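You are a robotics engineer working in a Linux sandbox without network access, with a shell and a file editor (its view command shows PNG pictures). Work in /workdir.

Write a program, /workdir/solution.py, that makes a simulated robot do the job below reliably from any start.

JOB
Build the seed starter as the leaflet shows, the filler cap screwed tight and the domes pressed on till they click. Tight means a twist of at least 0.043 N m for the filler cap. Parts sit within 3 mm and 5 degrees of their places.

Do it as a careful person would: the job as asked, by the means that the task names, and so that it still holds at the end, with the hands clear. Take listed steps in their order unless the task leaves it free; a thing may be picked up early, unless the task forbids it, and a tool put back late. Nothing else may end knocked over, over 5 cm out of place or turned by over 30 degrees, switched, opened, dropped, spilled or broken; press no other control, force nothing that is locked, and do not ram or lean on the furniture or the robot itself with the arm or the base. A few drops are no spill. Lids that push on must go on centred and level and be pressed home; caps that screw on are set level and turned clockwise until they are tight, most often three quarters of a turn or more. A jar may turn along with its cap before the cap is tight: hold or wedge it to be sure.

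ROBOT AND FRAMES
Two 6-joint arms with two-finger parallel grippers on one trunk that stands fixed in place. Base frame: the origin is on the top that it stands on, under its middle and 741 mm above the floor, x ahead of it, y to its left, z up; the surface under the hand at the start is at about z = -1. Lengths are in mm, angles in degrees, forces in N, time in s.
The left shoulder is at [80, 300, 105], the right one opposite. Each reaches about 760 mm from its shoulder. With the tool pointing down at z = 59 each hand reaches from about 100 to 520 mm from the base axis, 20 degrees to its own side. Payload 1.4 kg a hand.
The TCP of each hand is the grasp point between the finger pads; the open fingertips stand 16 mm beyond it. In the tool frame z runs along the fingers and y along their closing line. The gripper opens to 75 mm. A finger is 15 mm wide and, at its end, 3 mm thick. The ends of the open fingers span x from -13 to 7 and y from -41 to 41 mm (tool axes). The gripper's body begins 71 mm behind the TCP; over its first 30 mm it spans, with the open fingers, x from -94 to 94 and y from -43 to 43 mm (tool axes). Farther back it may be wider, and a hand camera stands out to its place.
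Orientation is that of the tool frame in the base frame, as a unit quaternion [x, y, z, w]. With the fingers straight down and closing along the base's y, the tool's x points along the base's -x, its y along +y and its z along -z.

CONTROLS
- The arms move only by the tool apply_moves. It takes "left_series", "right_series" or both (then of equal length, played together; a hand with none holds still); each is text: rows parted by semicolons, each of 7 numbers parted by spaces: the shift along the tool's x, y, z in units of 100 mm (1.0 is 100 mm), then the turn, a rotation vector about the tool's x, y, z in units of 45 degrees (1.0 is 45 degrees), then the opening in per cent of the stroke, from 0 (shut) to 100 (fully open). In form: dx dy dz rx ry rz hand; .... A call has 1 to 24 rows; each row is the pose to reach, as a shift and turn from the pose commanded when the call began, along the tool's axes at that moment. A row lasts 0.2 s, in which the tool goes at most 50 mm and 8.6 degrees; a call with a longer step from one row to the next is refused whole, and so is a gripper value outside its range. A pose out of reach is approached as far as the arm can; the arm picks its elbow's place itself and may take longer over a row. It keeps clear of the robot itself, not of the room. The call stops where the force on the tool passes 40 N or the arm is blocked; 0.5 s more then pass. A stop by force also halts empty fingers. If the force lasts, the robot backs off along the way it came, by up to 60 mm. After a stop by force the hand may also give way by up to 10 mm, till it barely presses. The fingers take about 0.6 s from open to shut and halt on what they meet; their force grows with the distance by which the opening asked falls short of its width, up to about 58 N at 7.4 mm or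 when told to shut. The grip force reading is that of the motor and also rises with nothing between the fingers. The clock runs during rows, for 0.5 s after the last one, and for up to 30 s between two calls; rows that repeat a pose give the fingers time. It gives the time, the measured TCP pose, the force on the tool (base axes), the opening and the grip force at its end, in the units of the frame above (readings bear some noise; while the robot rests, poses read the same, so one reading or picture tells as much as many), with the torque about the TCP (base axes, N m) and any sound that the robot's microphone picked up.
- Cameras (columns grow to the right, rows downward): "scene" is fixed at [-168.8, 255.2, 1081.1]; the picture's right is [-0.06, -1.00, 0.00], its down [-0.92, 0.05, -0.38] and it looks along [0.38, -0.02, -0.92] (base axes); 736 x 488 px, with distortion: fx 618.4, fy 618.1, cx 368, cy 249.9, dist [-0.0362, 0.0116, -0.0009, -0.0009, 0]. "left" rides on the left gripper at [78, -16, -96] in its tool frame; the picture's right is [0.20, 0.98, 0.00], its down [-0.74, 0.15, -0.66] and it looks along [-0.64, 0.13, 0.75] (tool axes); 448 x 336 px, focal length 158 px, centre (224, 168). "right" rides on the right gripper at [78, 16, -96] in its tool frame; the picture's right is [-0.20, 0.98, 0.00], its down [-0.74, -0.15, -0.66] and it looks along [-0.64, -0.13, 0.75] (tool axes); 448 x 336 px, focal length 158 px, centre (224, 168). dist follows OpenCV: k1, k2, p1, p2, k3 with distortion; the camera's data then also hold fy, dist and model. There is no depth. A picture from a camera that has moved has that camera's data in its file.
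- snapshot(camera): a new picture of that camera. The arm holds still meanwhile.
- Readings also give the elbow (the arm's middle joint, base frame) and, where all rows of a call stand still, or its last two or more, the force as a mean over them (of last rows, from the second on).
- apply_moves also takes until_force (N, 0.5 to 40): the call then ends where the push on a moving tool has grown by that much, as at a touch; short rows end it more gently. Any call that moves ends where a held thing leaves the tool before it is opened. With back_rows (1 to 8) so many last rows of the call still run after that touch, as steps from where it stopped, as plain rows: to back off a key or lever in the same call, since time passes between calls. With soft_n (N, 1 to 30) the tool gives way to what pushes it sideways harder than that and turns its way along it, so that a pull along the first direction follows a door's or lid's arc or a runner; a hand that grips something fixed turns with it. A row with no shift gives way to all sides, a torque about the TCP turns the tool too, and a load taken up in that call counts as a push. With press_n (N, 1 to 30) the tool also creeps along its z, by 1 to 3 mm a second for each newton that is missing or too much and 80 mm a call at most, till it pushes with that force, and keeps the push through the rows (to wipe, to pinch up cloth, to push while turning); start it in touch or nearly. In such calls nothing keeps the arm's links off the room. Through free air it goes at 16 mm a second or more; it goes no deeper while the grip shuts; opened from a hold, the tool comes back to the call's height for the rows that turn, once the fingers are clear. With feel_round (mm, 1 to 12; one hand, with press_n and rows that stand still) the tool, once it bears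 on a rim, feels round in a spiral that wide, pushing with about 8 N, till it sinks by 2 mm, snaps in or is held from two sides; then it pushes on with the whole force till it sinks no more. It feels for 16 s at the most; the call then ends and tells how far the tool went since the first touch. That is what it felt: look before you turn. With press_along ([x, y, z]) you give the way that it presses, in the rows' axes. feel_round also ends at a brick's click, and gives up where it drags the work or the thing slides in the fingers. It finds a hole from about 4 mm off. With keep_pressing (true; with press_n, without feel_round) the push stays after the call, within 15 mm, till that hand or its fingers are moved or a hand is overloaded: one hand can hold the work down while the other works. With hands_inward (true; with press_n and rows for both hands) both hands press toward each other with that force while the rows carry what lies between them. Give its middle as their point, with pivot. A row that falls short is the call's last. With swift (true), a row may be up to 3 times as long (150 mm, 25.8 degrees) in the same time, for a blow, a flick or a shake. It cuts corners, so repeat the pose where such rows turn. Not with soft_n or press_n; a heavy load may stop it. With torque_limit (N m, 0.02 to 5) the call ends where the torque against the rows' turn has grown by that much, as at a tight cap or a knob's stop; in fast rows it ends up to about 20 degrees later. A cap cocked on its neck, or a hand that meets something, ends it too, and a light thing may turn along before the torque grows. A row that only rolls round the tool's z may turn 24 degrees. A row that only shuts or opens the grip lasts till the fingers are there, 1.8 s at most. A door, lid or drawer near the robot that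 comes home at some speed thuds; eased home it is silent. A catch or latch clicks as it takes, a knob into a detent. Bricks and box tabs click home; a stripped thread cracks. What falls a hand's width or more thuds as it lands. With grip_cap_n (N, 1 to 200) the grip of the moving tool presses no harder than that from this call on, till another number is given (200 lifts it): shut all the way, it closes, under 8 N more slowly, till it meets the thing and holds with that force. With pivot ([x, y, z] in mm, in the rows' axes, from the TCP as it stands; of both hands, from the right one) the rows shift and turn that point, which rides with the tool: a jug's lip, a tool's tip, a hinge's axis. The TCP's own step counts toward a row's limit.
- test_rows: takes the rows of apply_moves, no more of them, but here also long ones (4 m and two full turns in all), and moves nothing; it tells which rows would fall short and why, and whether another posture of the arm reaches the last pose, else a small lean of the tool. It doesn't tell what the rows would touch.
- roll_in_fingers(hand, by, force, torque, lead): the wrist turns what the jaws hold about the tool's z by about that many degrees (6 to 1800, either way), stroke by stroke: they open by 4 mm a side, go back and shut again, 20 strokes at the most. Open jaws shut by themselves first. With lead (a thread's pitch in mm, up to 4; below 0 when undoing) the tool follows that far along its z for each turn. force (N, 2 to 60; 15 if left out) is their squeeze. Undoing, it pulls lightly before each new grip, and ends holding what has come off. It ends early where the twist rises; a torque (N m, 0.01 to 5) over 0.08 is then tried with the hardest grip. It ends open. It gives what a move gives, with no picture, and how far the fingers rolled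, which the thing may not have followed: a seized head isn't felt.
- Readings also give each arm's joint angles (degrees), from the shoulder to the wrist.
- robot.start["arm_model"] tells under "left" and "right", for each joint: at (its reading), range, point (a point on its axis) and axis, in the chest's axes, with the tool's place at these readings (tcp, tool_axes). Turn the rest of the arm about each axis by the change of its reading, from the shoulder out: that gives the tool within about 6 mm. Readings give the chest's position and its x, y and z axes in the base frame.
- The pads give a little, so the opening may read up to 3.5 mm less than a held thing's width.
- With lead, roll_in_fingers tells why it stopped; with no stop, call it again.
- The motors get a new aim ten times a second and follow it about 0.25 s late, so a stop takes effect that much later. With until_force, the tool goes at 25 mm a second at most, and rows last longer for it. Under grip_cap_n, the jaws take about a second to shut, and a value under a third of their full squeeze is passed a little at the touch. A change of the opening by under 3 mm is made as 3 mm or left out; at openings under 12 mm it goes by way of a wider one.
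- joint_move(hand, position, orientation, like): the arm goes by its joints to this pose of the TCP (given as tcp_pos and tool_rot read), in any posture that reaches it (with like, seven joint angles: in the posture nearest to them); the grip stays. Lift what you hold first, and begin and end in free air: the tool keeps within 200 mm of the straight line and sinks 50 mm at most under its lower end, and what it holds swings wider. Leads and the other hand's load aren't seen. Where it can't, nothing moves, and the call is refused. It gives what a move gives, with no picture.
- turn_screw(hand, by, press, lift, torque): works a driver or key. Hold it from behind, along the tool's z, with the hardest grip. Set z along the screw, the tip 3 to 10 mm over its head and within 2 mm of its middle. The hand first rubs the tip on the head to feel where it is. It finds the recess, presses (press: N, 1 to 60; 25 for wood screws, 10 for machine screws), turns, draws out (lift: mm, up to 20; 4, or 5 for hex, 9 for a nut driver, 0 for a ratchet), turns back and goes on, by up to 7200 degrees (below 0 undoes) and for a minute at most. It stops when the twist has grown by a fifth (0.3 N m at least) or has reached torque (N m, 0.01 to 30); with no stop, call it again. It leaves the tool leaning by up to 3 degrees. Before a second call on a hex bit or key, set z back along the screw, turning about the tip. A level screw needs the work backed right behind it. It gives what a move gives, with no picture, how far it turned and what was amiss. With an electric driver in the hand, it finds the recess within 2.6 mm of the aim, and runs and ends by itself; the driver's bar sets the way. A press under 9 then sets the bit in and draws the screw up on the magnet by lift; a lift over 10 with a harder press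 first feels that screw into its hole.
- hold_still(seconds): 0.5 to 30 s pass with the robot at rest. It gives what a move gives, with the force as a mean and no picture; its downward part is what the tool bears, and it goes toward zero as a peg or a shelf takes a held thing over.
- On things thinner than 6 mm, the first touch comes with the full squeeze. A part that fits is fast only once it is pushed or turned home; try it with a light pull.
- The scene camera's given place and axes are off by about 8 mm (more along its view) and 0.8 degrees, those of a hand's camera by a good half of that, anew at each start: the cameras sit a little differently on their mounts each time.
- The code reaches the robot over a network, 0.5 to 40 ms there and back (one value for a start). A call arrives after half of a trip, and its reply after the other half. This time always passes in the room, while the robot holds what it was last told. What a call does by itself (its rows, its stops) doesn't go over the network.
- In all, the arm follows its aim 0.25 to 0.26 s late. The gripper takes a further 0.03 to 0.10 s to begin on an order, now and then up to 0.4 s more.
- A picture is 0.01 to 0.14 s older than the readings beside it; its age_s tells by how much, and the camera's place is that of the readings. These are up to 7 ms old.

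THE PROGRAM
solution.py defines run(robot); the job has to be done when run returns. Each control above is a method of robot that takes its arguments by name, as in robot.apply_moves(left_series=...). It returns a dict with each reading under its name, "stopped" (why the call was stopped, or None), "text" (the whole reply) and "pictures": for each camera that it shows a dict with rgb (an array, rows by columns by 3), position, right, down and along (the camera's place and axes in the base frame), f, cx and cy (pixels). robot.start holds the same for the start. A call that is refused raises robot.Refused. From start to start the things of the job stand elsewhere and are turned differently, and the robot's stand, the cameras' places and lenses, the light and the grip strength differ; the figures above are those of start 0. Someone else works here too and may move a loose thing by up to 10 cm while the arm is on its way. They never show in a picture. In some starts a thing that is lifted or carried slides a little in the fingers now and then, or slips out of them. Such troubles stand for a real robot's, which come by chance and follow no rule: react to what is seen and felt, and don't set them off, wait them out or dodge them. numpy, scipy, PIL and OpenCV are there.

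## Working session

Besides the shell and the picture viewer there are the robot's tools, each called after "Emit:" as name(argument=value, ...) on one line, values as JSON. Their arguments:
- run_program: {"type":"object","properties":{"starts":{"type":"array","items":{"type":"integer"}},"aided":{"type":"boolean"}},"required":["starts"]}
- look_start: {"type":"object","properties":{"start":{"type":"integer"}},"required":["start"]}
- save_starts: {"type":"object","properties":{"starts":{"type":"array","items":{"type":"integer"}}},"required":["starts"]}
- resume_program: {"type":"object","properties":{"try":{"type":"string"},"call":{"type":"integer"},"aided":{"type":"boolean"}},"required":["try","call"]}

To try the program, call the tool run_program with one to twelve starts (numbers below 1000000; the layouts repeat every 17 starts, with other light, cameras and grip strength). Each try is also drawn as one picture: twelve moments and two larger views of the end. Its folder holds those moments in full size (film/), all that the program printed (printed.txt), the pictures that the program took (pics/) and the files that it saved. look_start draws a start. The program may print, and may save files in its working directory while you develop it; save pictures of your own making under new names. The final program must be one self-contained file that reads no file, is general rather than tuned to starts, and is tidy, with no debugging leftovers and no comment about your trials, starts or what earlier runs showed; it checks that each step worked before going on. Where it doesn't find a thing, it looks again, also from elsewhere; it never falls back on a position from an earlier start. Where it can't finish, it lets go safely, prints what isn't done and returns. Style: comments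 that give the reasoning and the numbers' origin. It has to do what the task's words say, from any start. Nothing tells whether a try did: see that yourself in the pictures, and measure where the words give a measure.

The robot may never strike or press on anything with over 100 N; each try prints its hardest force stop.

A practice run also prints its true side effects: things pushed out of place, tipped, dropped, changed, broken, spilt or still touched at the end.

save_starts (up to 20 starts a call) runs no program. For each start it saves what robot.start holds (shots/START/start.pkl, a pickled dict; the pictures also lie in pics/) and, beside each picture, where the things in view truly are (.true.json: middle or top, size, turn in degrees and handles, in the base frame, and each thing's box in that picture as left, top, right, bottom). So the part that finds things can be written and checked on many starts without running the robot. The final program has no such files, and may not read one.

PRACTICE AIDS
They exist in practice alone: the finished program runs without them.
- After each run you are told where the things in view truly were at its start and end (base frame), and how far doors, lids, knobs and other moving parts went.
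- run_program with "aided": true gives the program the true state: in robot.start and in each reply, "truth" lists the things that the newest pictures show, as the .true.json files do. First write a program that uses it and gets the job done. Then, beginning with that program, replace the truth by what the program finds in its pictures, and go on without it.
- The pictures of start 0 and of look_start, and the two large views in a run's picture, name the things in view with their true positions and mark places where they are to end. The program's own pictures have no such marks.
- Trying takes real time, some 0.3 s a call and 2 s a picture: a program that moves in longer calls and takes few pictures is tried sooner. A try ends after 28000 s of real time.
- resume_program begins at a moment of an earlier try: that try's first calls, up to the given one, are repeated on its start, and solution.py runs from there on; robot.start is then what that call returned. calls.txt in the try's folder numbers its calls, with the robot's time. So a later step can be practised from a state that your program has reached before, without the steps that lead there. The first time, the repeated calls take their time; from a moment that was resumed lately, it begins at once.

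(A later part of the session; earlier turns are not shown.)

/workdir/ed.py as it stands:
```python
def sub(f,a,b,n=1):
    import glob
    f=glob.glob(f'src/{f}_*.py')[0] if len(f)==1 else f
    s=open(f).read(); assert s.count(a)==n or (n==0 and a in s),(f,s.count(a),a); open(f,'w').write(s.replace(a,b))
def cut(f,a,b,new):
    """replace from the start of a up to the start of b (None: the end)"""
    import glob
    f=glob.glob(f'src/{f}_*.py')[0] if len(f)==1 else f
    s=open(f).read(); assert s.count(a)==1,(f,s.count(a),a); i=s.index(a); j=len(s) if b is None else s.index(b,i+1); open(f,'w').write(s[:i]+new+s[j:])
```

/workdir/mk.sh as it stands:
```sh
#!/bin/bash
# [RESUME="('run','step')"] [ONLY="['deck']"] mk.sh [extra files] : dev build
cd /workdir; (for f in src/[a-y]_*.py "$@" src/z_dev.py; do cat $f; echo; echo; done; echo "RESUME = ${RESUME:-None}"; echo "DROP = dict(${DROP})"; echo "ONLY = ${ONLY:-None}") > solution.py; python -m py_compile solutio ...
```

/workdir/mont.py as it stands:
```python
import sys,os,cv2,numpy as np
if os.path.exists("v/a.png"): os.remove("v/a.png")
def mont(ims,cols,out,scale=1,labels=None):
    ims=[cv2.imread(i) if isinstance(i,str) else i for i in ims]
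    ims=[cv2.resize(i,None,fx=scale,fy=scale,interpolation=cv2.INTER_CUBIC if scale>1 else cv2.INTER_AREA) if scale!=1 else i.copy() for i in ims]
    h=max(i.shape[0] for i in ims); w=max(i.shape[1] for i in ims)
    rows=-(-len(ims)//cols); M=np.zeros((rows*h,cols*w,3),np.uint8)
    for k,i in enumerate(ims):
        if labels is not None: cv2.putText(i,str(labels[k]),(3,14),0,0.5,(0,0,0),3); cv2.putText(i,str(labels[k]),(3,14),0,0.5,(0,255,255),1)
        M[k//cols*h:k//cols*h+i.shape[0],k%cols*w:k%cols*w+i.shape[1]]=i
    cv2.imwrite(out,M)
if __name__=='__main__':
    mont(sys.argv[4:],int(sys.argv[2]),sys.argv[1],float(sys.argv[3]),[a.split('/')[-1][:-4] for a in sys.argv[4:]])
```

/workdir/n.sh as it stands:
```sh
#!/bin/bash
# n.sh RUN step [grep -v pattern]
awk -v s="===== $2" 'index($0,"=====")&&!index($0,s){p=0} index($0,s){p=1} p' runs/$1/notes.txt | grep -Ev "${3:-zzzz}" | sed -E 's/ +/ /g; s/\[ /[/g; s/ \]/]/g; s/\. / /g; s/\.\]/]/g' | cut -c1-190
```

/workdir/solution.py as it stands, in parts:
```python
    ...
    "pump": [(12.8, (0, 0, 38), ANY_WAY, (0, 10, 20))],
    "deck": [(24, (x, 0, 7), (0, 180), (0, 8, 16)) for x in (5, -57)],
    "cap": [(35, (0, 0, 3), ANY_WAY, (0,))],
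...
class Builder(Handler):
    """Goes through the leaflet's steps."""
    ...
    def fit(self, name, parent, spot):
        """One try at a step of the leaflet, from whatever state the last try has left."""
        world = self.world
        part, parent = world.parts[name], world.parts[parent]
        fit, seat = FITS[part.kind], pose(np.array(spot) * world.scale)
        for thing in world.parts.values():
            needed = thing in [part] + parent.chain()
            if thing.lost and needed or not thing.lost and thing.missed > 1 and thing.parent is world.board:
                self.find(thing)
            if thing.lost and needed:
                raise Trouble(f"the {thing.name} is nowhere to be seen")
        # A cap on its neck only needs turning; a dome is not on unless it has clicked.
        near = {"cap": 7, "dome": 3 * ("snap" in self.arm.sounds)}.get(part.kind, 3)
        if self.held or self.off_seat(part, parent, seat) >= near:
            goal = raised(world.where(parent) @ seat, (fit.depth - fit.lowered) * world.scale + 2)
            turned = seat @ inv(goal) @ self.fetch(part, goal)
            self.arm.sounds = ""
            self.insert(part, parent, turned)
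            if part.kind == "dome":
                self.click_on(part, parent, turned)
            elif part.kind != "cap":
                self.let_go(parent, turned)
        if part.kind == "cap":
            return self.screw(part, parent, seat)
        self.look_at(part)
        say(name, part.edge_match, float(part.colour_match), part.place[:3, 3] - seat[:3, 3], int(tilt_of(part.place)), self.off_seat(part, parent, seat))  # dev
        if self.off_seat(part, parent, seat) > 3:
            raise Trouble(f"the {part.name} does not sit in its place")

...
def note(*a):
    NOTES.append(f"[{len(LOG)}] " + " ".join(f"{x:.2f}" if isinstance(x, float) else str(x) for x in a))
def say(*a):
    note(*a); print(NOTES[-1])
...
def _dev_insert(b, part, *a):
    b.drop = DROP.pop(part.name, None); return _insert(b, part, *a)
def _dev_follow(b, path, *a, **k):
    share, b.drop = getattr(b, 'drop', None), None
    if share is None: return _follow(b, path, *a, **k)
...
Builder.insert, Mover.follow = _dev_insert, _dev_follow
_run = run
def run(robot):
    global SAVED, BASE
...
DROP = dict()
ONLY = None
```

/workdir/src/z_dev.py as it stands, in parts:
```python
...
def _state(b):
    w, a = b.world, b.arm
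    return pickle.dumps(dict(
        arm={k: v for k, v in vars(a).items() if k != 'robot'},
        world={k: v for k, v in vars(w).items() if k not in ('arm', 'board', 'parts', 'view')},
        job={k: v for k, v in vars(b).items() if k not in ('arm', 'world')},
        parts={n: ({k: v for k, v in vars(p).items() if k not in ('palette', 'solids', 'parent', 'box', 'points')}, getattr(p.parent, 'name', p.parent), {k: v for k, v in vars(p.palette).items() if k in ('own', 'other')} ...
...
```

```bash
cd /workdir && cat > /tmp/e.py <<'E'
from ed import *
sub('f','(24, (x, 0, 7), (0, 180), (0, 8, 16)) for x in (5, -57)]','(25.5, (x, y, 4), (heading,), (0, 8, 16)) for y, heading in ((-2.5, 0), (2.5, 180)) for x in (5, -57)]')
sub('z','''    b.drop = DROP.pop(part.name, None); return''','''    b.drop = DROP.pop(part.name, None)
    if b.drop == 'any': b.drop = abs(b.arm.q[0] * 1000) % 1 * 0.7 + 0.1; say('dropping', part.name, b.drop)
    return''')
sub('z','''_run = run
''','''_do = Builder.do
Builder.do = lambda b, *a: _do(b, *a) or bool(ONLY)
_run = run
''')
sub('g',"        say(name, part.edge_match","        note(name, 'SEATED', part.edge_match")
E
PYTHONPATH=. python /tmp/e.py; ONLY="['pump','deck','yellow','pellet 1','dome 1','mast','lamp']" DROP="dict.fromkeys(['pump','deck','yellow basket','pellet 1','dome 1','mast','lamp'],'any')" ./mk.sh; tail -3 solution.py
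```

```text
RESUME = None
DROP = dict(dict.fromkeys(['pump','deck','yellow basket','pellet 1','dome 1','mast','lamp'],'any'))
ONLY = ['pump','deck','yellow','pellet 1','dome 1','mast','lamp']
```

Emit:
run_program(starts=[34,35], aided=true)

```text
start 34: the program ran to its end; ended at 280 s after 167 calls; force stops 0; side effects: none; picture: runs/024_start34/film.png
truly, at the start (base frame, mm): mini pump middle [218.0, 509.0, 38.0], turned -94.0 degrees; pod deck middle [216.0, 327.0, 23.0], turned -94.0 degrees; yellow pod basket middle [192.0, 152.0, 36.0], turned -94.0 degrees; peat pellet middle [282.0, 145.0, 35.0], turned -94.0 degrees; purple pod basket middle [187.0, 89.0, 36.0], turned -94.0 degrees; peat pellet middle [278.0, 82.0, 35.0], turned -94.0 degrees; orange pod basket middle [183.0, 26.0, 36.0], turned -94.0 degrees; peat pellet middle [273.0, 20.0, 35.0], turned -94.0 degrees; lamp mast middle [409.0, 495.0, 103.0], turned -94.0 degrees; lamp head middle [320.0, 591.0, 21.0], turned 176.0 degrees; filler cap middle [304.0, 503.0, 15.0], turned -94.0 degrees; pod dome middle [373.0, 139.0, 22.0], turned -94.0 degrees; pod dome middle [368.0, 76.0, 22.0], turned -94.0 degrees; pod dome middle [363.0, 13.0, 22.0], turned -94.0 degrees; planter tank middle [364.0, 316.0, 43.0], turned -94.0 degrees; guest tray leaflet middle [527.0, -247.0, 132.0], turned -94.0 degrees
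truly, at the end (base frame, mm): mini pump middle [349.0, 234.0, 46.0], turned -95.0 degrees; pod deck middle [269.0, 332.0, 54.0], turned -94.0 degrees; yellow pod basket middle [192.0, 152.0, 36.0], turned -94.0 degrees; peat pellet middle [282.0, 145.0, 35.0], turned -94.0 degrees; purple pod basket middle [187.0, 89.0, 36.0], turned -94.0 degrees; peat pellet middle [278.0, 82.0, 35.0], turned -94.0 degrees; orange pod basket middle [183.0, 26.0, 36.0], turned -94.0 degrees; peat pellet middle [273.0, 20.0, 35.0], turned -94.0 degrees; lamp mast middle [409.0, 495.0, 103.0], turned -94.0 degrees; lamp head middle [320.0, 591.0, 21.0], turned 176.0 degrees; filler cap middle [304.0, 503.0, 15.0], turned -94.0 degrees; pod dome middle [373.0, 139.0, 22.0], turned -94.0 degrees; pod dome middle [368.0, 76.0, 22.0], turned -94.0 degrees; pod dome middle [363.0, 13.0, 22.0], turned -94.0 degrees; guest tray leaflet middle [527.0, -247.0, 132.0], turned -94.0 degrees; potting board middle [300.0, 321.0, 23.0], turned -94.0 degrees
[23] dropping pump 0.73
pump: let fall for practice
[95] dropping deck 0.53
deck: let fall for practice
deck: the move was cut short: left hand out of reach, approached as far as the arm can
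deck: the move was cut short: left hand out of reach, approached as far as the arm can
deck: the move was cut short: left hand out of reach, approached as far as the arm can
deck: the move was cut short: left hand out of reach, approached as far as the arm can
deck: the move was cut short: left hand out of reach, approached as far as the arm can
[164] Traceback (most recent call last): | line 2067, in run | line 1950, in run | line 2060, in <lambda> | line 1931, in do | line 2026, in _state | _pickle.PicklingError: Can't pickle <class '<run_path>.Part'>: import of module '<run_path>' failed | 
164 calls 42 pics 244 s cpu 41

start 35: the program ran to its end; ended at 397 s after 136 calls; force stops 0; side effects: none; picture: runs/024_start35/film.png
truly, at the start (base frame, mm): mini pump middle [202.0, 606.0, 39.0], turned -87.0 degrees; pod deck middle [222.0, 422.0, 23.0], turned -87.0 degrees; yellow pod basket middle [219.0, 241.0, 36.0], turned -87.0 degrees; peat pellet middle [311.0, 245.0, 36.0], turned -87.0 degrees; purple pod basket middle [222.0, 177.0, 36.0], turned -87.0 degrees; peat pellet middle [314.0, 181.0, 36.0], turned -87.0 degrees; orange pod basket middle [225.0, 113.0, 36.0], turned -87.0 degrees; peat pellet middle [317.0, 117.0, 36.0], turned -87.0 degrees; lamp mast middle [397.0, 615.0, 105.0], turned -87.0 degrees; lamp head middle [295.0, 702.0, 21.0], turned -177.0 degrees; pod dome middle [404.0, 250.0, 23.0], turned -87.0 degrees; pod dome middle [407.0, 185.0, 23.0], turned -87.0 degrees; pod dome middle [410.0, 121.0, 23.0], turned -87.0 degrees; planter tank middle [373.0, 429.0, 44.0], turned -87.0 degrees; potting board middle [308.0, 426.0, 24.0], turned -87.0 degrees; seed starter leaflet middle [588.0, 374.0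, 132.0], turned -87.0 degrees
truly, at the end (base frame, mm): pod deck middle [362.0, 429.0, 90.0], turned -87.0 degrees; yellow pod basket middle [137.0, 298.0, 18.0], turned -43.0 degrees; peat pellet middle [311.0, 245.0, 36.0], turned -87.0 degrees; purple pod basket middle [222.0, 177.0, 36.0], turned -87.0 degrees; peat pellet middle [314.0, 181.0, 36.0], turned -87.0 degrees; orange pod basket middle [225.0, 113.0, 36.0], turned -87.0 degrees; peat pellet middle [317.0, 117.0, 36.0], turned -87.0 degrees; lamp mast middle [397.0, 615.0, 105.0], turned -87.0 degrees; lamp head middle [295.0, 702.0, 21.0], turned -177.0 degrees; filler cap middle [289.0, 610.0, 15.0], turned -87.0 degrees; pod dome middle [404.0, 250.0, 23.0], turned -87.0 degrees; pod dome middle [407.0, 185.0, 23.0], turned -87.0 degrees; pod dome middle [410.0, 121.0, 23.0], turned -87.0 degrees; linen napkin middle [353.0, -94.0, 16.0], its own corners [[374.0, -79.0, -1.0], [395.0, -175.0, 2.0], [415.0, -169.0, 20.0], [359.0, 40.0, -1.0]], 28% lying open; guest tray leaflet middle [602.0, -111.0, 132.0], turned -87.0 degrees; potting board middle [308.0, 426.0, 24.0], turned -87.0 degrees
[23] dropping pump 0.25
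pump: let fall for practice
[67] dropping deck 0.71
deck: let fall for practice
[113] dropping yellow basket 0.44
yellow basket: let fall for practice
yellow basket: there is no way to take the yellow basket
yellow basket: there is no way to take the yellow basket
yellow basket: there is no way to take the yellow basket
yellow basket: there is no way to take the yellow basket
yellow basket: there is no way to take the yellow basket
[136] Traceback (most recent call last): | line 2067, in run | line 1950, in run | line 2060, in <lambda> | line 1931, in do | line 2026, in _state | _pickle.PicklingError: Can't pickle <class '<run_path>.Part'>: import of module '<run_path>' failed | 
136 calls 40 pics 554 s cpu 280
```

```bash
cd /workdir && sed -i "s/if k not in ('arm', 'world')}/if k not in ('arm', 'world', 'memo')}/" src/z_dev.py; F='guess|realign|settle|look#| at '; ./n.sh 024_start34 pump "$F" | cut -c1-140;  ./n.sh 024_start34 deck "$F" | head -14 | cut -c1-140; grep -m1 'out of reach' runs/024_start34/notes.txt | cut -c1-700; ./n.sh 024_start35 pump "$F" | cut -c1-140;  ./n.sh 024_start35 deck "$F" | cut -c1-140; ./n.sh 024_start35 yellow "$F" | head -9| cut -c1-140
```

```text
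[15] ===== pump call 15
[15] grip 40.88 [-46.6 8.5 110.8 61.4 90.9 -35.4]
[23] in hand [0.1 -0.8 -0.7 0.2 -0.2 -0.5] 11.50
[23] dropping pump 0.73
[26] pump: let fall for practice
[28] ===== pump call 28
[30] sighted cap [318.6 479.1 14.2] 89 -14 True
[34] sighted board [355.1 278.3 28.4] 19 -1 False
[36] sighted board [360.2 274 22.1] 15 5 False
[38] sighted board [354.3 279 23.2] 20 3 False
[45] sighted board [359.2 266.2 22.8] 16 -2 False
[47] sighted board [358 273.7 25.7] 19 -2 False
[49] sighted board [353 273.1 34.3] 2 3 False
[56] sighted tank [361.4 287 17.5] 11 3 False
[58] sighted tank [360.9 274.3 27.1] 15 2 False
[60] sighted tank [353.5 277.1 29.9] 14 4 False
[62] sighted board [357.3 273.6 29.5] 15 -4 False
[62] grip 39.60 [-6.3 1 121.3 40 69.1 -8.2]
[74] in hand [0.4 -2.5 0.9 -0.3 -0.3 -0.7] 11.50
[82] probe -5.61 [-0.6 0.1 1.9]
[83] lowered 0.06 [-4.2 1 5.6]
[87] pump SEATED 0.51 0.84 [-0.4 -1.1 -0.5] 3 2.85
[87] ===== deck call 87
[87] grip 36.27 [-21 -6 133.6 53.4 90.5 -25.2]
[95] in hand [0 0.8 1 0.2 0.1 -0.3] 21.20
[95] dropping deck 0.53
[98] deck: let fall for practice
[100] ===== deck call 100
[102] sighted board [268.5 333.8 49.6] 51 0 False
[104] sighted board [268.8 333.8 50.2] 50 0 False
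[104] grip 33.25 [-41.5 -39.4 157.1 21.8 56.1 -32.8]
[108] EXTRA apply_moves {'left hand out of reach, approached as far as the arm can': "row 4 (row 4: the arm would meet the robot's body; sho
[108] deck: the move was cut short: left hand out of reach, approached as far as the arm can
[111] EXTRA apply_moves {'left hand out of reach, approached as far as the arm can': "row 6 (row 6: the arm would meet the robot's body; sho
[111] further the move was cut short: left hand out of reach, approached as far as the arm can
[114] EXTRA apply_moves {'left hand out of reach, approached as far as the arm can': "row 3 (row 3: the arm would meet the robot's body; sho
[108] EXTRA apply_moves {'left hand out of reach, approached as far as the arm can': "row 4 (row 4: the arm would meet the robot's body; short by 6.0 mm and 0.0 degrees)"}
[15] ===== pump call 15
[15] grip 40.98 [-66.4 26.1 88.1 66.5 91.1 -3.5]
[23] in hand [0 -0.2 -0.7 -0.1 0.1 0.2] 11.90
[23] dropping pump 0.25
[26] pump: let fall for practice
[28] ===== pump call 28
[30] sighted board [226.2 599.1 31.3] 0 0 True
[32] sighted board [227.1 598.9 31.3] 0 4 True
[32] grip 40.95 [-60.9 27.3 86.4 67.1 91.1 5.3]
[40] in hand [0.9 -0.6 0.8 0.1 0.5 0.5] 11.60
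[51] probe -3.90 [-0.2 0.3 1.7]
[52] lowered -0.93 [-1 -0.7 3]
[56] pump SEATED 0.79 0.90 [0.3 -0.1 -0] 0 0.32
[56] ===== deck call 56
[56] grip 40.94 [-32.5 -3.8 131.8 53.2 90.6 -29.9]
[67] in hand [-0 0.2 1.9 0 -0.2 0.6] 21.80
[67] dropping deck 0.71
[70] deck: let fall for practice
[72] ===== deck call 72
[74] sighted tank [320.5 437.1 93.1] 0 0 False
[76] sighted tank [320.1 437.2 93.5] 0 0 False
[76] grip 41.20 [-23.7 14.3 94.9 72 90.3 -21.2]
[84] in hand [0.1 -0.2 -0 0.2 -0.1 -0.3] 21.80
[100] probe -4.41 [0.2 -1.1 -0.2]
[101] lowered 1.01 [-4.2 -2 2.3]
[105] deck SEATED 0.84 0.81 [-0.4 0.1 0.1] 0 0.40
[105] ===== yellow basket call 105
[105] grip 39.99 [9.1 -16.4 132.4 65.3 89.7 41.8]
[113] in hand [0.4 -0.4 0.4 0.3 0.1 -0.2] 47.80
[113] dropping yellow basket 0.44
[115] EXTRA apply_moves {'heard': 'thud'}
[116] yellow basket: let fall for practice
[118] ===== yellow basket call 118
[120] sighted deck [353.4 399.5 46.8] 1 0 False
[122] sighted deck [344.4 516.4 53.4] 2 0 False
```

```bash
cd /workdir && F='guess|realign|settle'; ./n.sh 024_start34 pump "$F" | grep -E 'true' | cut -c1-140 | tail -8; ./n.sh 024_start35 yellow "$F" | sed -n '12,32p'| cut -c1-140; python ov.py 024_start34 11 13 14 15 23 27 -z 1 -k 3; cp v/a.png v/b.png;  python ov.py 024_start35 35-40 -z 1 -k 3; python -c "
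import cv2,numpy as np
cv2.imwrite('v/a.png',np.vstack([cv2.imread('v/b.png'),cv2.imread('v/a.png')]))"
```

```text
[64] look#27 0.77 | err [5.3 -2 -9.6] true 350 270 47 tilt 19 yaw -97
[66] look#28 0.75 | err [4.1 -1.5 -8.4] true 350 270 47 tilt 19 yaw -97
[74] look#29 0.76 pump:73/0.55/0.73 | err [6.1 -2.8 -6.5] true 350 267 72 tilt 17 yaw -96
[76] look#30 0.79 pump:73/0.61/0.71 | err [5.6 -0.7 -7.4] true 339 233 78 tilt 3 yaw -92
[78] look#31 0.77 pump:48/0.26/0.90 | err [5.3 -0.9 -7.1] true 341 234 62 tilt 3 yaw -93
[80] look#32 0.78 pump:51/0.34/0.90 | err [5.3 -0.5 -7.1] true 343 233 64 tilt 2 yaw -92
[82] look#33 0.80 pump:27/0.26/0.88 | err [4.7 -0.2 -7.4] true 342 233 52 tilt 4 yaw -92
[87] look#34 0.79 | err [-5 -1.2 -3.9] true 349 234 46 tilt 19 yaw -95
[118] ===== yellow basket call 118
[120] look#37 0.83
[120] sighted deck [353.4 399.5 46.8] 1 0 False
[122] look#38 0.89
[122] sighted deck [344.4 516.4 53.4] 2 0 False
[124] look#39 0.89
[126] look#40 0.88
[126] sighted deck [348 399.2 49.6] 3 4 False
[126] yellow basket: there is no way to take the yellow basket
[128] ===== yellow basket call 128
[128] yellow basket: there is no way to take the yellow basket
[130] ===== yellow basket call 130
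[130] yellow basket: there is no way to take the yellow basket
[132] ===== yellow basket call 132
[132] yellow basket: there is no way to take the yellow basket
[134] ===== yellow basket call 134
[134] yellow basket: there is no way to take the yellow basket
[136] Traceback (most recent call last): | line 2067, in run | line 1950, in run | line 2060, in <lambda> | line 1931, in do | line 2026, in
```

View /workdir/v/a.png

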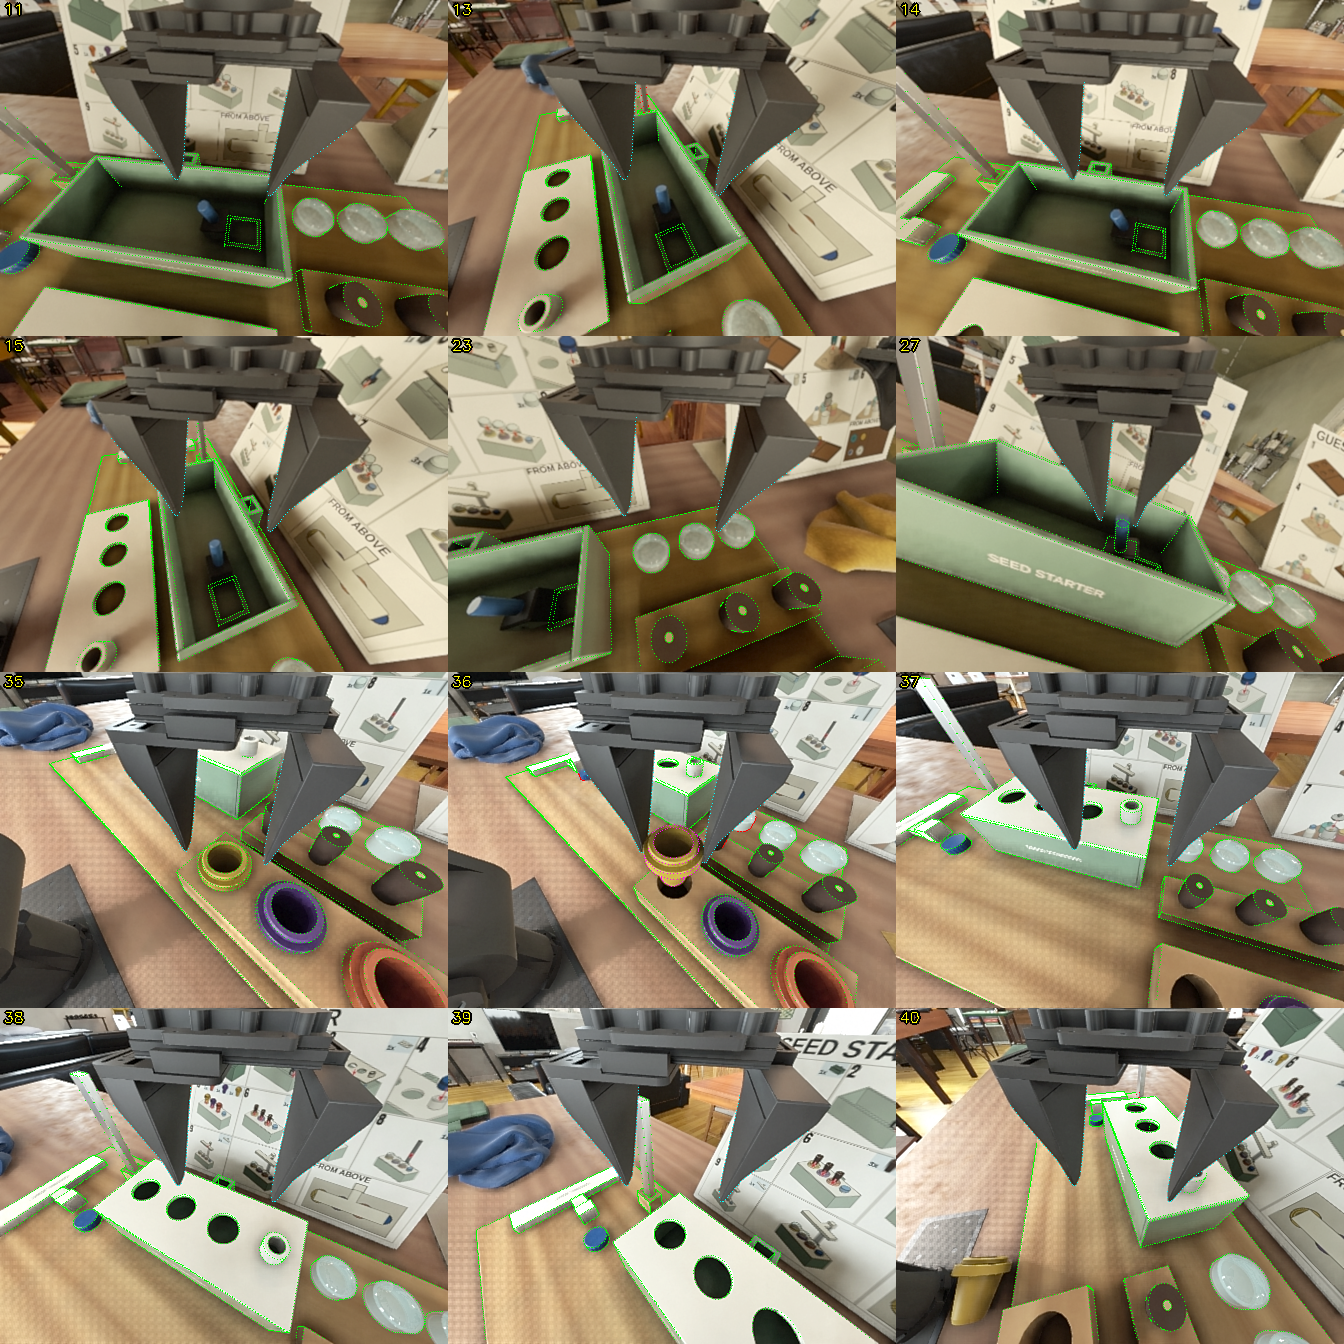

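```bash
cd /workdir && ls && cat mk.sh && wc -l src/*.py && cat src/a_geom.py src/b_kit.py
```

```text
V2.pkl
__pycache__
cal.py
dev.py
dry.py
dry2.py
ed.py
ex
fing.py
kerr.py
kin.py
layouts.npy
lg.py
mask2.npy
mk.sh
model.pkl
mont.py
mv.py
n.sh
ov.py
pics
plan_views.py
plot.py
rp.py
runs
shots
shp.py
solution.py
src
st.py
start0
t.py
t10.py
t2.py
t3.py
t4.py
t5.py
t6.py
t7.py
t8.py
t9.py
tr.py
v
views2.pkl
vote.py
zm.py
#!/bin/bash
# [RESUME="('run','step')"] [ONLY="['deck']"] mk.sh [extra files] : dev build
cd /workdir; (for f in src/[a-y]_*.py "$@" src/z_dev.py; do cat $f; echo; echo; done; echo "RESUME = ${RESUME:-None}"; echo "DROP = dict(${DROP})"; echo "ONLY = ${ONLY:-None}") > solution.py; python -m py_compile solution.py
   226 src/a_geom.py
   128 src/b_kit.py
   161 src/c_arm.py
   645 src/d_see.py
   204 src/e_move.py
   267 src/f_hand.py
   312 src/g_job.py
   116 src/z_dev.py
  2059 total
from collections import namedtuple
from itertools import product
from operator import itemgetter

import cv2
import numpy as np
from scipy.linalg import block_diag
from scipy.ndimage import gaussian_filter, maximum_filter1d
from scipy.spatial.transform import Rotation

# ---------------------------------------------------------------- poses
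# A pose is a 4 x 4 matrix. Lengths are in mm; angles are in degrees wherever
# they are written as numbers, and in radians inside rotation vectors.

X, Y, Z = np.eye(3)
first_item = itemgetter(0)


def turn(w):
    return cv2.Rodrigues(np.asarray(w, float))[0]


def rotvec(R):
    return cv2.Rodrigues(np.ascontiguousarray(R[:3, :3]))[0].ravel()


def rx(a):
    return turn(X * np.radians(a))


def ry(a):
    return turn(Y * np.radians(a))


def rz(a):
    return turn(Z * np.radians(a))


def pose(p=(0, 0, 0), R=None):
    T = np.eye(4)
    T[:3, 3] = p
    if R is not None:
        T[:3, :3] = R
    return T


def inv(T):
    return pose(-T[:3, :3].T @ T[:3, 3], T[:3, :3].T)


def carry(T, points):
    return np.asarray(points, float) @ T[:3, :3].T + T[:3, 3]


def nudged(T, d):
    """T shifted by d[:3] and turned about its own origin by d[3:], in the outer axes."""
    return pose(T[:3, 3] + d[:3], turn(d[3:]) @ T[:3, :3])


def offset(T, start):
    """The d for which nudged(start, d) is T."""
    return np.r_[T[:3, 3] - start[:3, 3], rotvec(T[:3, :3] @ start[:3, :3].T)]


def raised(T, mm):
    return pose(mm * Z) @ T


def norm(v):
    return np.linalg.norm(v, axis=-1)


def unit(v):
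    return v / np.maximum(norm(v), 1e-9)[..., None]


def yaw_of(T):
    return np.degrees(np.arctan2(T[1, 0], T[0, 0]))


def tilt_of(T):
    return np.degrees(np.arccos(np.clip(T[2, 2], -1, 1)))


def wrap(a, period=360):
    return (a + period / 2) % period - period / 2


# ---------------------------------------------------------------- solids

SPACING = 2.5  # mm between the points on an edge: two or three pixels at working distance


class Solid:
    """A profile swept round an upright axis, along circles or along rectangles.

    A ring is (radius, z) or (half length, half width, z). The rings run with
    the material on their left: out along the bottom, up the outside, in over
    the top and down the inside. Rings listed in mute make no visible edge.
    """

    def __init__(self, centre, rings, mute=(), holes=()):
        self.centre = np.array([*centre, 0.0])
        self.round = len(rings[0]) == 2
        self.rings = np.array([(r[0], r[-2], r[-1]) for r in rings], float)
        self.holes = holes
        step = np.diff(self.rings[:, [0, 2]], axis=0)
        self.normals = unit(np.c_[step[:, 1], -step[:, 0]])
        top = self.rings.max(axis=0)
        low = self.rings[:, 2].min()
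        self.box = self.centre + np.array([[-top[0], -top[1], low], top])
        edges = [self._ring(k) for k in range(len(rings)) if self.rings[k, 0] > 0 and k not in mute]
        if not self.round:
            edges += [self._corners(k) for k in range(len(step)) if abs(step[k, 1]) > SPACING]
        self.edges = np.concatenate(edges)

    @staticmethod
    def _spread(length):
        n = max(1, int(length / SPACING + 0.37))
        return (np.arange(n) + 0.5) / n

    def _ring(self, k):
        """Rows of point, tangent and the normals of the two faces that meet at ring k."""
        a, b, z = self.rings[k]
        if self.round:
            t = 2 * np.pi * self._spread(2 * np.pi * max(a, 7))
            out = np.c_[np.cos(t), np.sin(t), 0 * t]
            points = a * out
        else:
            sides = [(X, a, b), (Y, b, a), (-X, a, b), (-Y, b, a)]
            spans = [(2 * self._spread(2 * half) - 1) * half for _, _, half in sides]
            points = np.vstack([d * far + np.outer(t, np.cross(Z, d)) for (d, far, _), t in zip(sides, spans)])
            out = np.vstack([np.tile(d, (len(t), 1)) for (d, _, _), t in zip(sides, spans)])
        faces = self.normals[[max(k - 1, 0), min(k, len(self.normals) - 1)]]
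        return np.stack([points + self.centre + z * Z, np.cross(Z, out)] + [out * n[0] + Z * n[1] for n in faces], 1)

    def _corners(self, k):
        """The upright edges. Long ones get no more points than short ones, or they would outvote the ends."""
        (a, b, z0), (_, _, z1) = self.rings[k:k + 2]
        side = self.normals[k, 0]
        return np.array([[self.centre + (i * a, j * b, z0 + t * (z1 - z0)), Z, i * side * X, j * side * Y]
                         for i in (-1, 1) for j in (-1, 1) for t in self._spread(min(abs(z1 - z0), 40))])

    def outline(self, eye):
        """Points and tangents of the edges that face the eye, and for each the
        way out of the solid if it lies on the silhouette (else zero)."""
        P, T, N1, N2 = self.edges.transpose(1, 0, 2)
        view = unit(eye - P)
        c1, c2 = (view * N1).sum(1), (view * N2).sum(1)
        rows = [np.stack([P, T, (N1 + N2) * (c1 * c2 < 0)[:, None]], 1)[np.maximum(c1, c2) > 0]]
        e = eye - self.centre
        for k, (nr, nz) in enumerate(self.normals if self.round else ()):
            (r0, _, z0), (r1, _, z1) = self.rings[k:k + 2]
            if nr < 0.05 or abs(graze := (nr * r0 + nz * (z0 - e[2])) / (nr * norm(e[:2]) + 1e-9)) >= 1:
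                continue
            t = self._spread(np.hypot(r1 - r0, z1 - z0))[:, None]
            for a in np.arctan2(e[1], e[0]) + np.arccos(graze) * np.array([-1, 1]):
                out = np.array([np.cos(a), np.sin(a), 0])
                along = (r1 - r0) * out + (z1 - z0) * Z
                points = self.centre + r0 * out + z0 * Z + t * along
                rows.append(np.stack([points, unit(along) + 0 * t, nr * out + nz * Z + 0 * t], 1))
        return np.concatenate(rows)

    def distance(self, points):
        """How far points are from the solid, taken as its widest ring at all heights; below 0 inside."""
        def beside(half):
            d = np.abs(p[:, :2]) - half
            return norm(p[:, :2]) - half[0] if self.round else norm(np.maximum(d, 0)) + np.minimum(d.max(1), 0)

        p = points - self.centre
        side = beside(self.box[1, :2] - self.centre[:2])
        over = np.maximum(self.box[0, 2] - p[:, 2], p[:, 2] - self.box[1, 2])
        d = np.hypot(np.maximum(side, 0), np.maximum(over, 0)) + np.minimum(np.maximum(side, over), 0)
        if not self.round and len(self.rings) > 4:
            d = np.maximum(d, np.minimum(-beside(self.rings[-2, :2]), p[:, 2] - self.rings[-1, 2]))
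        return d

    def first_hit(self, eye, rays):
        """How far along each ray (in its own lengths) the solid is first met; inf for a miss."""
        found = np.full(len(rays), np.inf)
        rays = np.where(np.abs(rays) < 1e-9, 1e-9, rays)
        slabs = (self.box[:, None] + [[[-0.1]], [[0.1]]] - eye) / rays
        near = np.maximum(slabs.min(0).max(1), 0) <= slabs.max(0).min(1)
        if not near.any():
            return found
        e, d = eye - self.centre, rays[near]
        best = found[near]
        for r0, r1 in zip(self.rings, self.rings[1:]):
            if r0[2] == r1[2]:
                t = (r0[2] - e[2]) / d[:, 2]
                xy = e[:2] + t[:, None] * d[:, :2]
                within = [norm(xy) < r[0] if self.round else (np.abs(xy) < r[:2]).all(1) for r in (r0, r1)]
                met = within[0] != within[1]
                for x, radius in self.holes:
                    met &= norm(xy - (x, 0)) > radius
                best = np.where(met & (t > 0) & (t < best), t, best)
                continue
            if self.round:
                slope = (r1[0] - r0[0]) / (r1[2] - r0[2])
                radius = r0[0] + slope * (e[2] - r0[2])
                a = d[:, 0] ** 2 + d[:, 1] ** 2 - (slope * d[:, 2]) ** 2
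                b = d[:, :2] @ e[:2] - radius * slope * d[:, 2]
                disc = b * b - a * (e[:2] @ e[:2] - radius ** 2)
                met = disc > 0
                both = [(-b + s * np.sqrt(np.abs(disc))) / a for s in (-1, 1)]
            else:
                walls = (np.array([[-r0[:2]], [r0[:2]]]) - e[:2]) / d[:, :2]
                both = [walls.min(0).max(1), walls.max(0).min(1)]
                met = both[0] < both[1]
            for t in both:
                z = e[2] + t * d[:, 2]
                best = np.where(met & ((z - r0[2]) * (z - r1[2]) < 0) & (t > 0) & (t < best), t, best)
        found[near] = best
        return found


def block(centre, a, b, z0, z1, **more):
    return Solid(centre, [(0, 0, z0), (a, b, z0), (a, b, z1), (0, 0, z1)], **more)


def well(centre, a, b, wall, z0, z1, floor, **more):
    """An open box with the inner half sizes a and b."""
    A, B = a + wall, b + wall
    return Solid(centre, [(0, 0, z0), (A, B, z0), (A, B, z1), (a, b, z1), (a, b, floor), (0, 0, floor)], **more)


# ---------------------------------------------------------------- the kit
# The shapes were measured from hand camera pictures, for a tank 250 mm long.
# All parts share one scale, which is measured at run time. Each part's origin
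# is under its middle; x runs along the tank toward the filler neck, y toward
# the mast's socket.

USUAL_SCALE = 0.97
HOLES = (-88.0, -26.0, 36.0)  # x of the deck's pod holes
NECK_X = 95.1
SOCKET = np.array([0.0, 66.6, 73.1])  # mouth of the tank's mast socket
BAY = np.array([88.1, 0.0, 13.0])  # mouth of the tank's pump bay
LAMP_SLEEVE = np.array([0.0, 37.7, 0.0])  # mouth of the lamp head's sleeve

SHAPES = {
    "board": [block((0, -55.2), 350.3, 150.1, -9, 0), block((251.2, -155.4), 96, 35, 0, 42.2),
              block((251.2, -60.4), 96, 25, 0, 20), well((-190.3, 45), 11.4, 7, 7.4, 0, 35.2, 0.5, mute=[4])],
    "tank": [well((0, 0), 119.5, 49.5, 5.5, 0, 75, 5, mute=[4]),
             well(BAY[:2], 18.8, 15.7, 3.9, 5, BAY[2], 5.1, mute=[1, 4]),
             well(SOCKET[:2], 10.6, 6.6, 5, 0, SOCKET[2], 30, mute=[4])],
    "pump": [block((0, 0), 17.3, 14.5, 0, 29.7), Solid((0, 0), [(0, 29.7), (6.4, 29.7), (6.4, 64), (0, 64)])],
    "deck": [block((0, 0), 125, 55, 7.8, 12.2, holes=[(x, 19.3) for x in HOLES]),
             Solid((NECK_X, 0), [(0, 12.2), (13, 12.2), (13, 31.9), (8.6, 32.2), (8.6, 12.2)], mute=[4])]
            + [Solid((x, 0), [(20, 12.2), (19.2, 12.2), (18.8, 8), (20, 8)], mute=[0, 3]) for x in HOLES],
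    "cap": [Solid((0, 0), [(0, 0.3), (17.5, 0.3), (17.3, 14.7), (0, 15.5)])],
    "basket": [Solid((0, 0), [(0, 0), (12, 0), (18, 40.4), (25.1, 40.4), (25.1, 48.6), (20.6, 48.6), (20.6, 54.1),
                              (19.4, 55.1), (15.8, 55.1), (10, 3), (0, 3)], mute=[5, 7, 9])],
    "pellet": [Solid((0, 0), [(0, 0), (10.1, 0), (14.1, 40.5), (14.2, 58.2), (3, 58.2), (0, 58.2)], mute=[2])],
    "dome": [Solid((0, 0), [(0, 0), (24.4, 0), (24.4, 19.9), (20.8, 26.4), (12.1, 30.3), (0, 31)])],
    "mast": [block((0, 0), 9.3, 6, 0, 200), block((0, 0), 10, 5.3, 0, 200, mute=[1, 2])],
    "lamp": [block((0, -29.6), 100, 19.3, 0, 14.2), block((0, 8.5), 12.1, 20.8, 2, 13.9),
             block(LAMP_SLEEVE[:2], 14.3, 10.4, 0, 28)],
}

# Name, shape, rough colour (red, green, blue) and the spot (x, y, z, turn) at
# which the kit is laid out on its board. A spot only says where to look
# first: no part is touched before it has been seen.
PACKING = [
    ("tank", "tank", (105, 130, 108), (0, 0, 0, 0)),
    ("pump", "pump", (50, 90, 150), (-190.3, -155.2, 0, 0)),
    ("deck", "deck", (200, 190, 170), (0, -143.5, 0, 0)),
    ("cap", "cap", (35, 60, 110), (-190.3, -65.2, 0, 0)),
    ("yellow basket", "basket", (160, 135, 30), (185, -155.6, 2, 0)),
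    ("purple basket", "basket", (80, 40, 95), (251, -155.6, 2, 0)),
    ("orange basket", "basket", (180, 80, 25), (317, -155.6, 2, 0)),
    ("mast", "mast", None, (-190.3, 45, 0, 0)),
    ("lamp", "lamp", (200, 190, 170), (-283.3, -54.9, 0, -90)),
]
PACKING += [(f"pellet {i + 1}", "pellet", (70, 48, 32), (185 + 66 * i, -60.5, 0, 0)) for i in range(3)]
PACKING += [(f"dome {i + 1}", "dome", (160, 165, 155), (185 + 66 * i, 34.7, 0, 0)) for i in range(3)]

# The leaflet's steps in their order: the part, what it goes on, and its seat there.
BASKETS = ("yellow basket", "purple basket", "orange basket")
STEPS = [("pump", "tank", (BAY[0], 0, 5.1)), ("deck", "tank", (0, 0, 67.2)), ("cap", "deck", (NECK_X, 0, 19.5))]
STEPS += [(name, "deck", (x, 0, -28.2)) for name, x in zip(BASKETS, HOLES)]
STEPS += [(f"pellet {i + 1}", name, (0, 0, 3.7)) for i, name in enumerate(BASKETS)]
STEPS += [(f"dome {i + 1}", name, (0, 0, 48.8)) for i, name in enumerate(BASKETS)]
STEPS += [("mast", "tank", (0, SOCKET[1], 30)), ("lamp", "mast", (0, -LAMP_SLEEVE[1], 176))]

# The turn after which a part looks the same again; 0 for the round ones.
SYMMETRY = {"board": 360, "tank": 360, "pump": 360, "deck": 360, "mast": 180, "lamp": 360,
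            "cap": 0, "basket": 0, "pellet": 0, "dome": 0}

# The ways in which a fallen part may lie on a level surface other than upright, and
# those in which a long one may lean on something, as turns from upright.
FALLEN = {"pump": [rx(90), ry(90)], "basket": [ry(72), ry(180)], "pellet": [ry(86), ry(180)],
          "cap": [ry(180)], "dome": [ry(180)], "mast": [rx(90), ry(90)]}
LEANING = dict.fromkeys(("deck", "lamp"), [rx(-55), rx(-25), rx(25), rx(55), ry(-18), ry(18)])
LEANING["mast"] = [rx(65), rx(35)]

# ---------------------------------------------------------------- the hand

STROKE = 75.0
# The hand camera's rated place on the tool; its true place is found at run time.
MOUNT = pose((78.6, -16.2, -97.3), Rotation.from_matrix(
    [[0.2028, -0.7387, -0.6428], [0.9792, 0.1530, 0.1331], [0.0, -0.6565, 0.7543]]).as_matrix())
# A finger's corners as tool x, distance outward from its pad, tool z, measured
# from pictures at several openings: back root, back of the tip, front of the
# tip (inside, outside), knee, outer root, inner root.
FINGER = np.array([[-69.25, 3.24, -58.08], [-9.67, 0, 10.72], [5.75, -0.11, 16.31], [5.75, 3.08, 16.31],
                   [7.57, 7.29, -13.36], [6.21, 24.16, -50.93], [7.82, 3.18, -59.03]])
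# Its cross-sections from the tip back: z at the front and back, x at the front and back, inner and outer face.
FINGER_SECTIONS = [(16.3, 10.7, 5.8, -9.7, 0, 3.1), (-13.4, -13.4, 7.6, -30.5, 1.2, 7.3),
                   (-51, -51, 8, -63, 2.9, 24.2), (-70, -70, 8, -75, 3.3, 25.5)]


def finger_hulls(gap):
    """Corners of the convex pieces of both fingers, in tool axes."""
    cuts = [np.array([(x, gap / 2 + y, z) for x, z in ((xf, zf), (xb, zb)) for y in (y0, y1)])
            for zf, zb, xf, xb, y0, y1 in FINGER_SECTIONS]
    return [np.vstack(pair) * (1, side, 1) for pair in zip(cuts, cuts[1:]) for side in (-1, 1)]


def finger_outline(gap):
    """Points, tangents and outward ways on the fingers' silhouettes, in tool axes."""
    rows = []
    for side in (-1, 1):
        corners = (FINGER + (0, gap / 2, 0)) * (1, side, 1)
        sees_pad = gap > (15 if side > 0 else 40)
        edges = [(2, 3, 0, 2), (3, 4, 0, 10), (4, 5, 0, 20)]
        edges += [(0, 1, 0.25, 26), (1, 2, 0, 3)] if sees_pad else [(6, 2, 0.2, 20)] if 5 < gap < 25 else []
        for a, b, begin, n in edges:
            t = begin + (1 - begin) * (np.arange(n)[:, None] + 0.5) / n
            along = corners[b] - corners[a]
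            points = corners[a] + t * along
            rows.append(np.stack([points, unit(along) + 0 * t, points - corners.mean(0)], 1))
    return np.concatenate(rows)


def lattice(low, high, step):
    """Points all over the surface of a box."""
    counts = np.maximum(2, np.ceil((np.array(high) - low) / step).astype(int) + 1)
    index = np.indices(counts).reshape(3, -1).T
    index = index[((index == 0) | (index == counts - 1)).any(1)]
    return low + index / (counts - 1) * (np.array(high) - low)


# The gripper's body, its motor, the camera and the camera's bracket.
BODY = np.vstack([lattice((-94, -48, -110), (10, 48, -66), 24), lattice((-80, -36, -200), (-8, 36, -110), 30),
                  lattice((58, -38, -122), (98, 6, -76), 22), lattice((10, -30, -150), (60, 10, -110), 40)])


def hand_points(gap):
    """Points all over the hand, in tool axes, for keeping it clear of things.
    The fingers' backs need 30 % more room than they seem to."""
    t = np.linspace(0, 1, 6, endpoint=False)[:, None, None]
    fingers = np.vstack([(h[:4] + t * (h[4:] - h[:4])).reshape(-1, 3) for h in finger_hulls(gap)])
    fingers[:, 0] += 0.3 * np.minimum(fingers[:, 0], 0)
    return np.vstack([BODY, fingers])
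```

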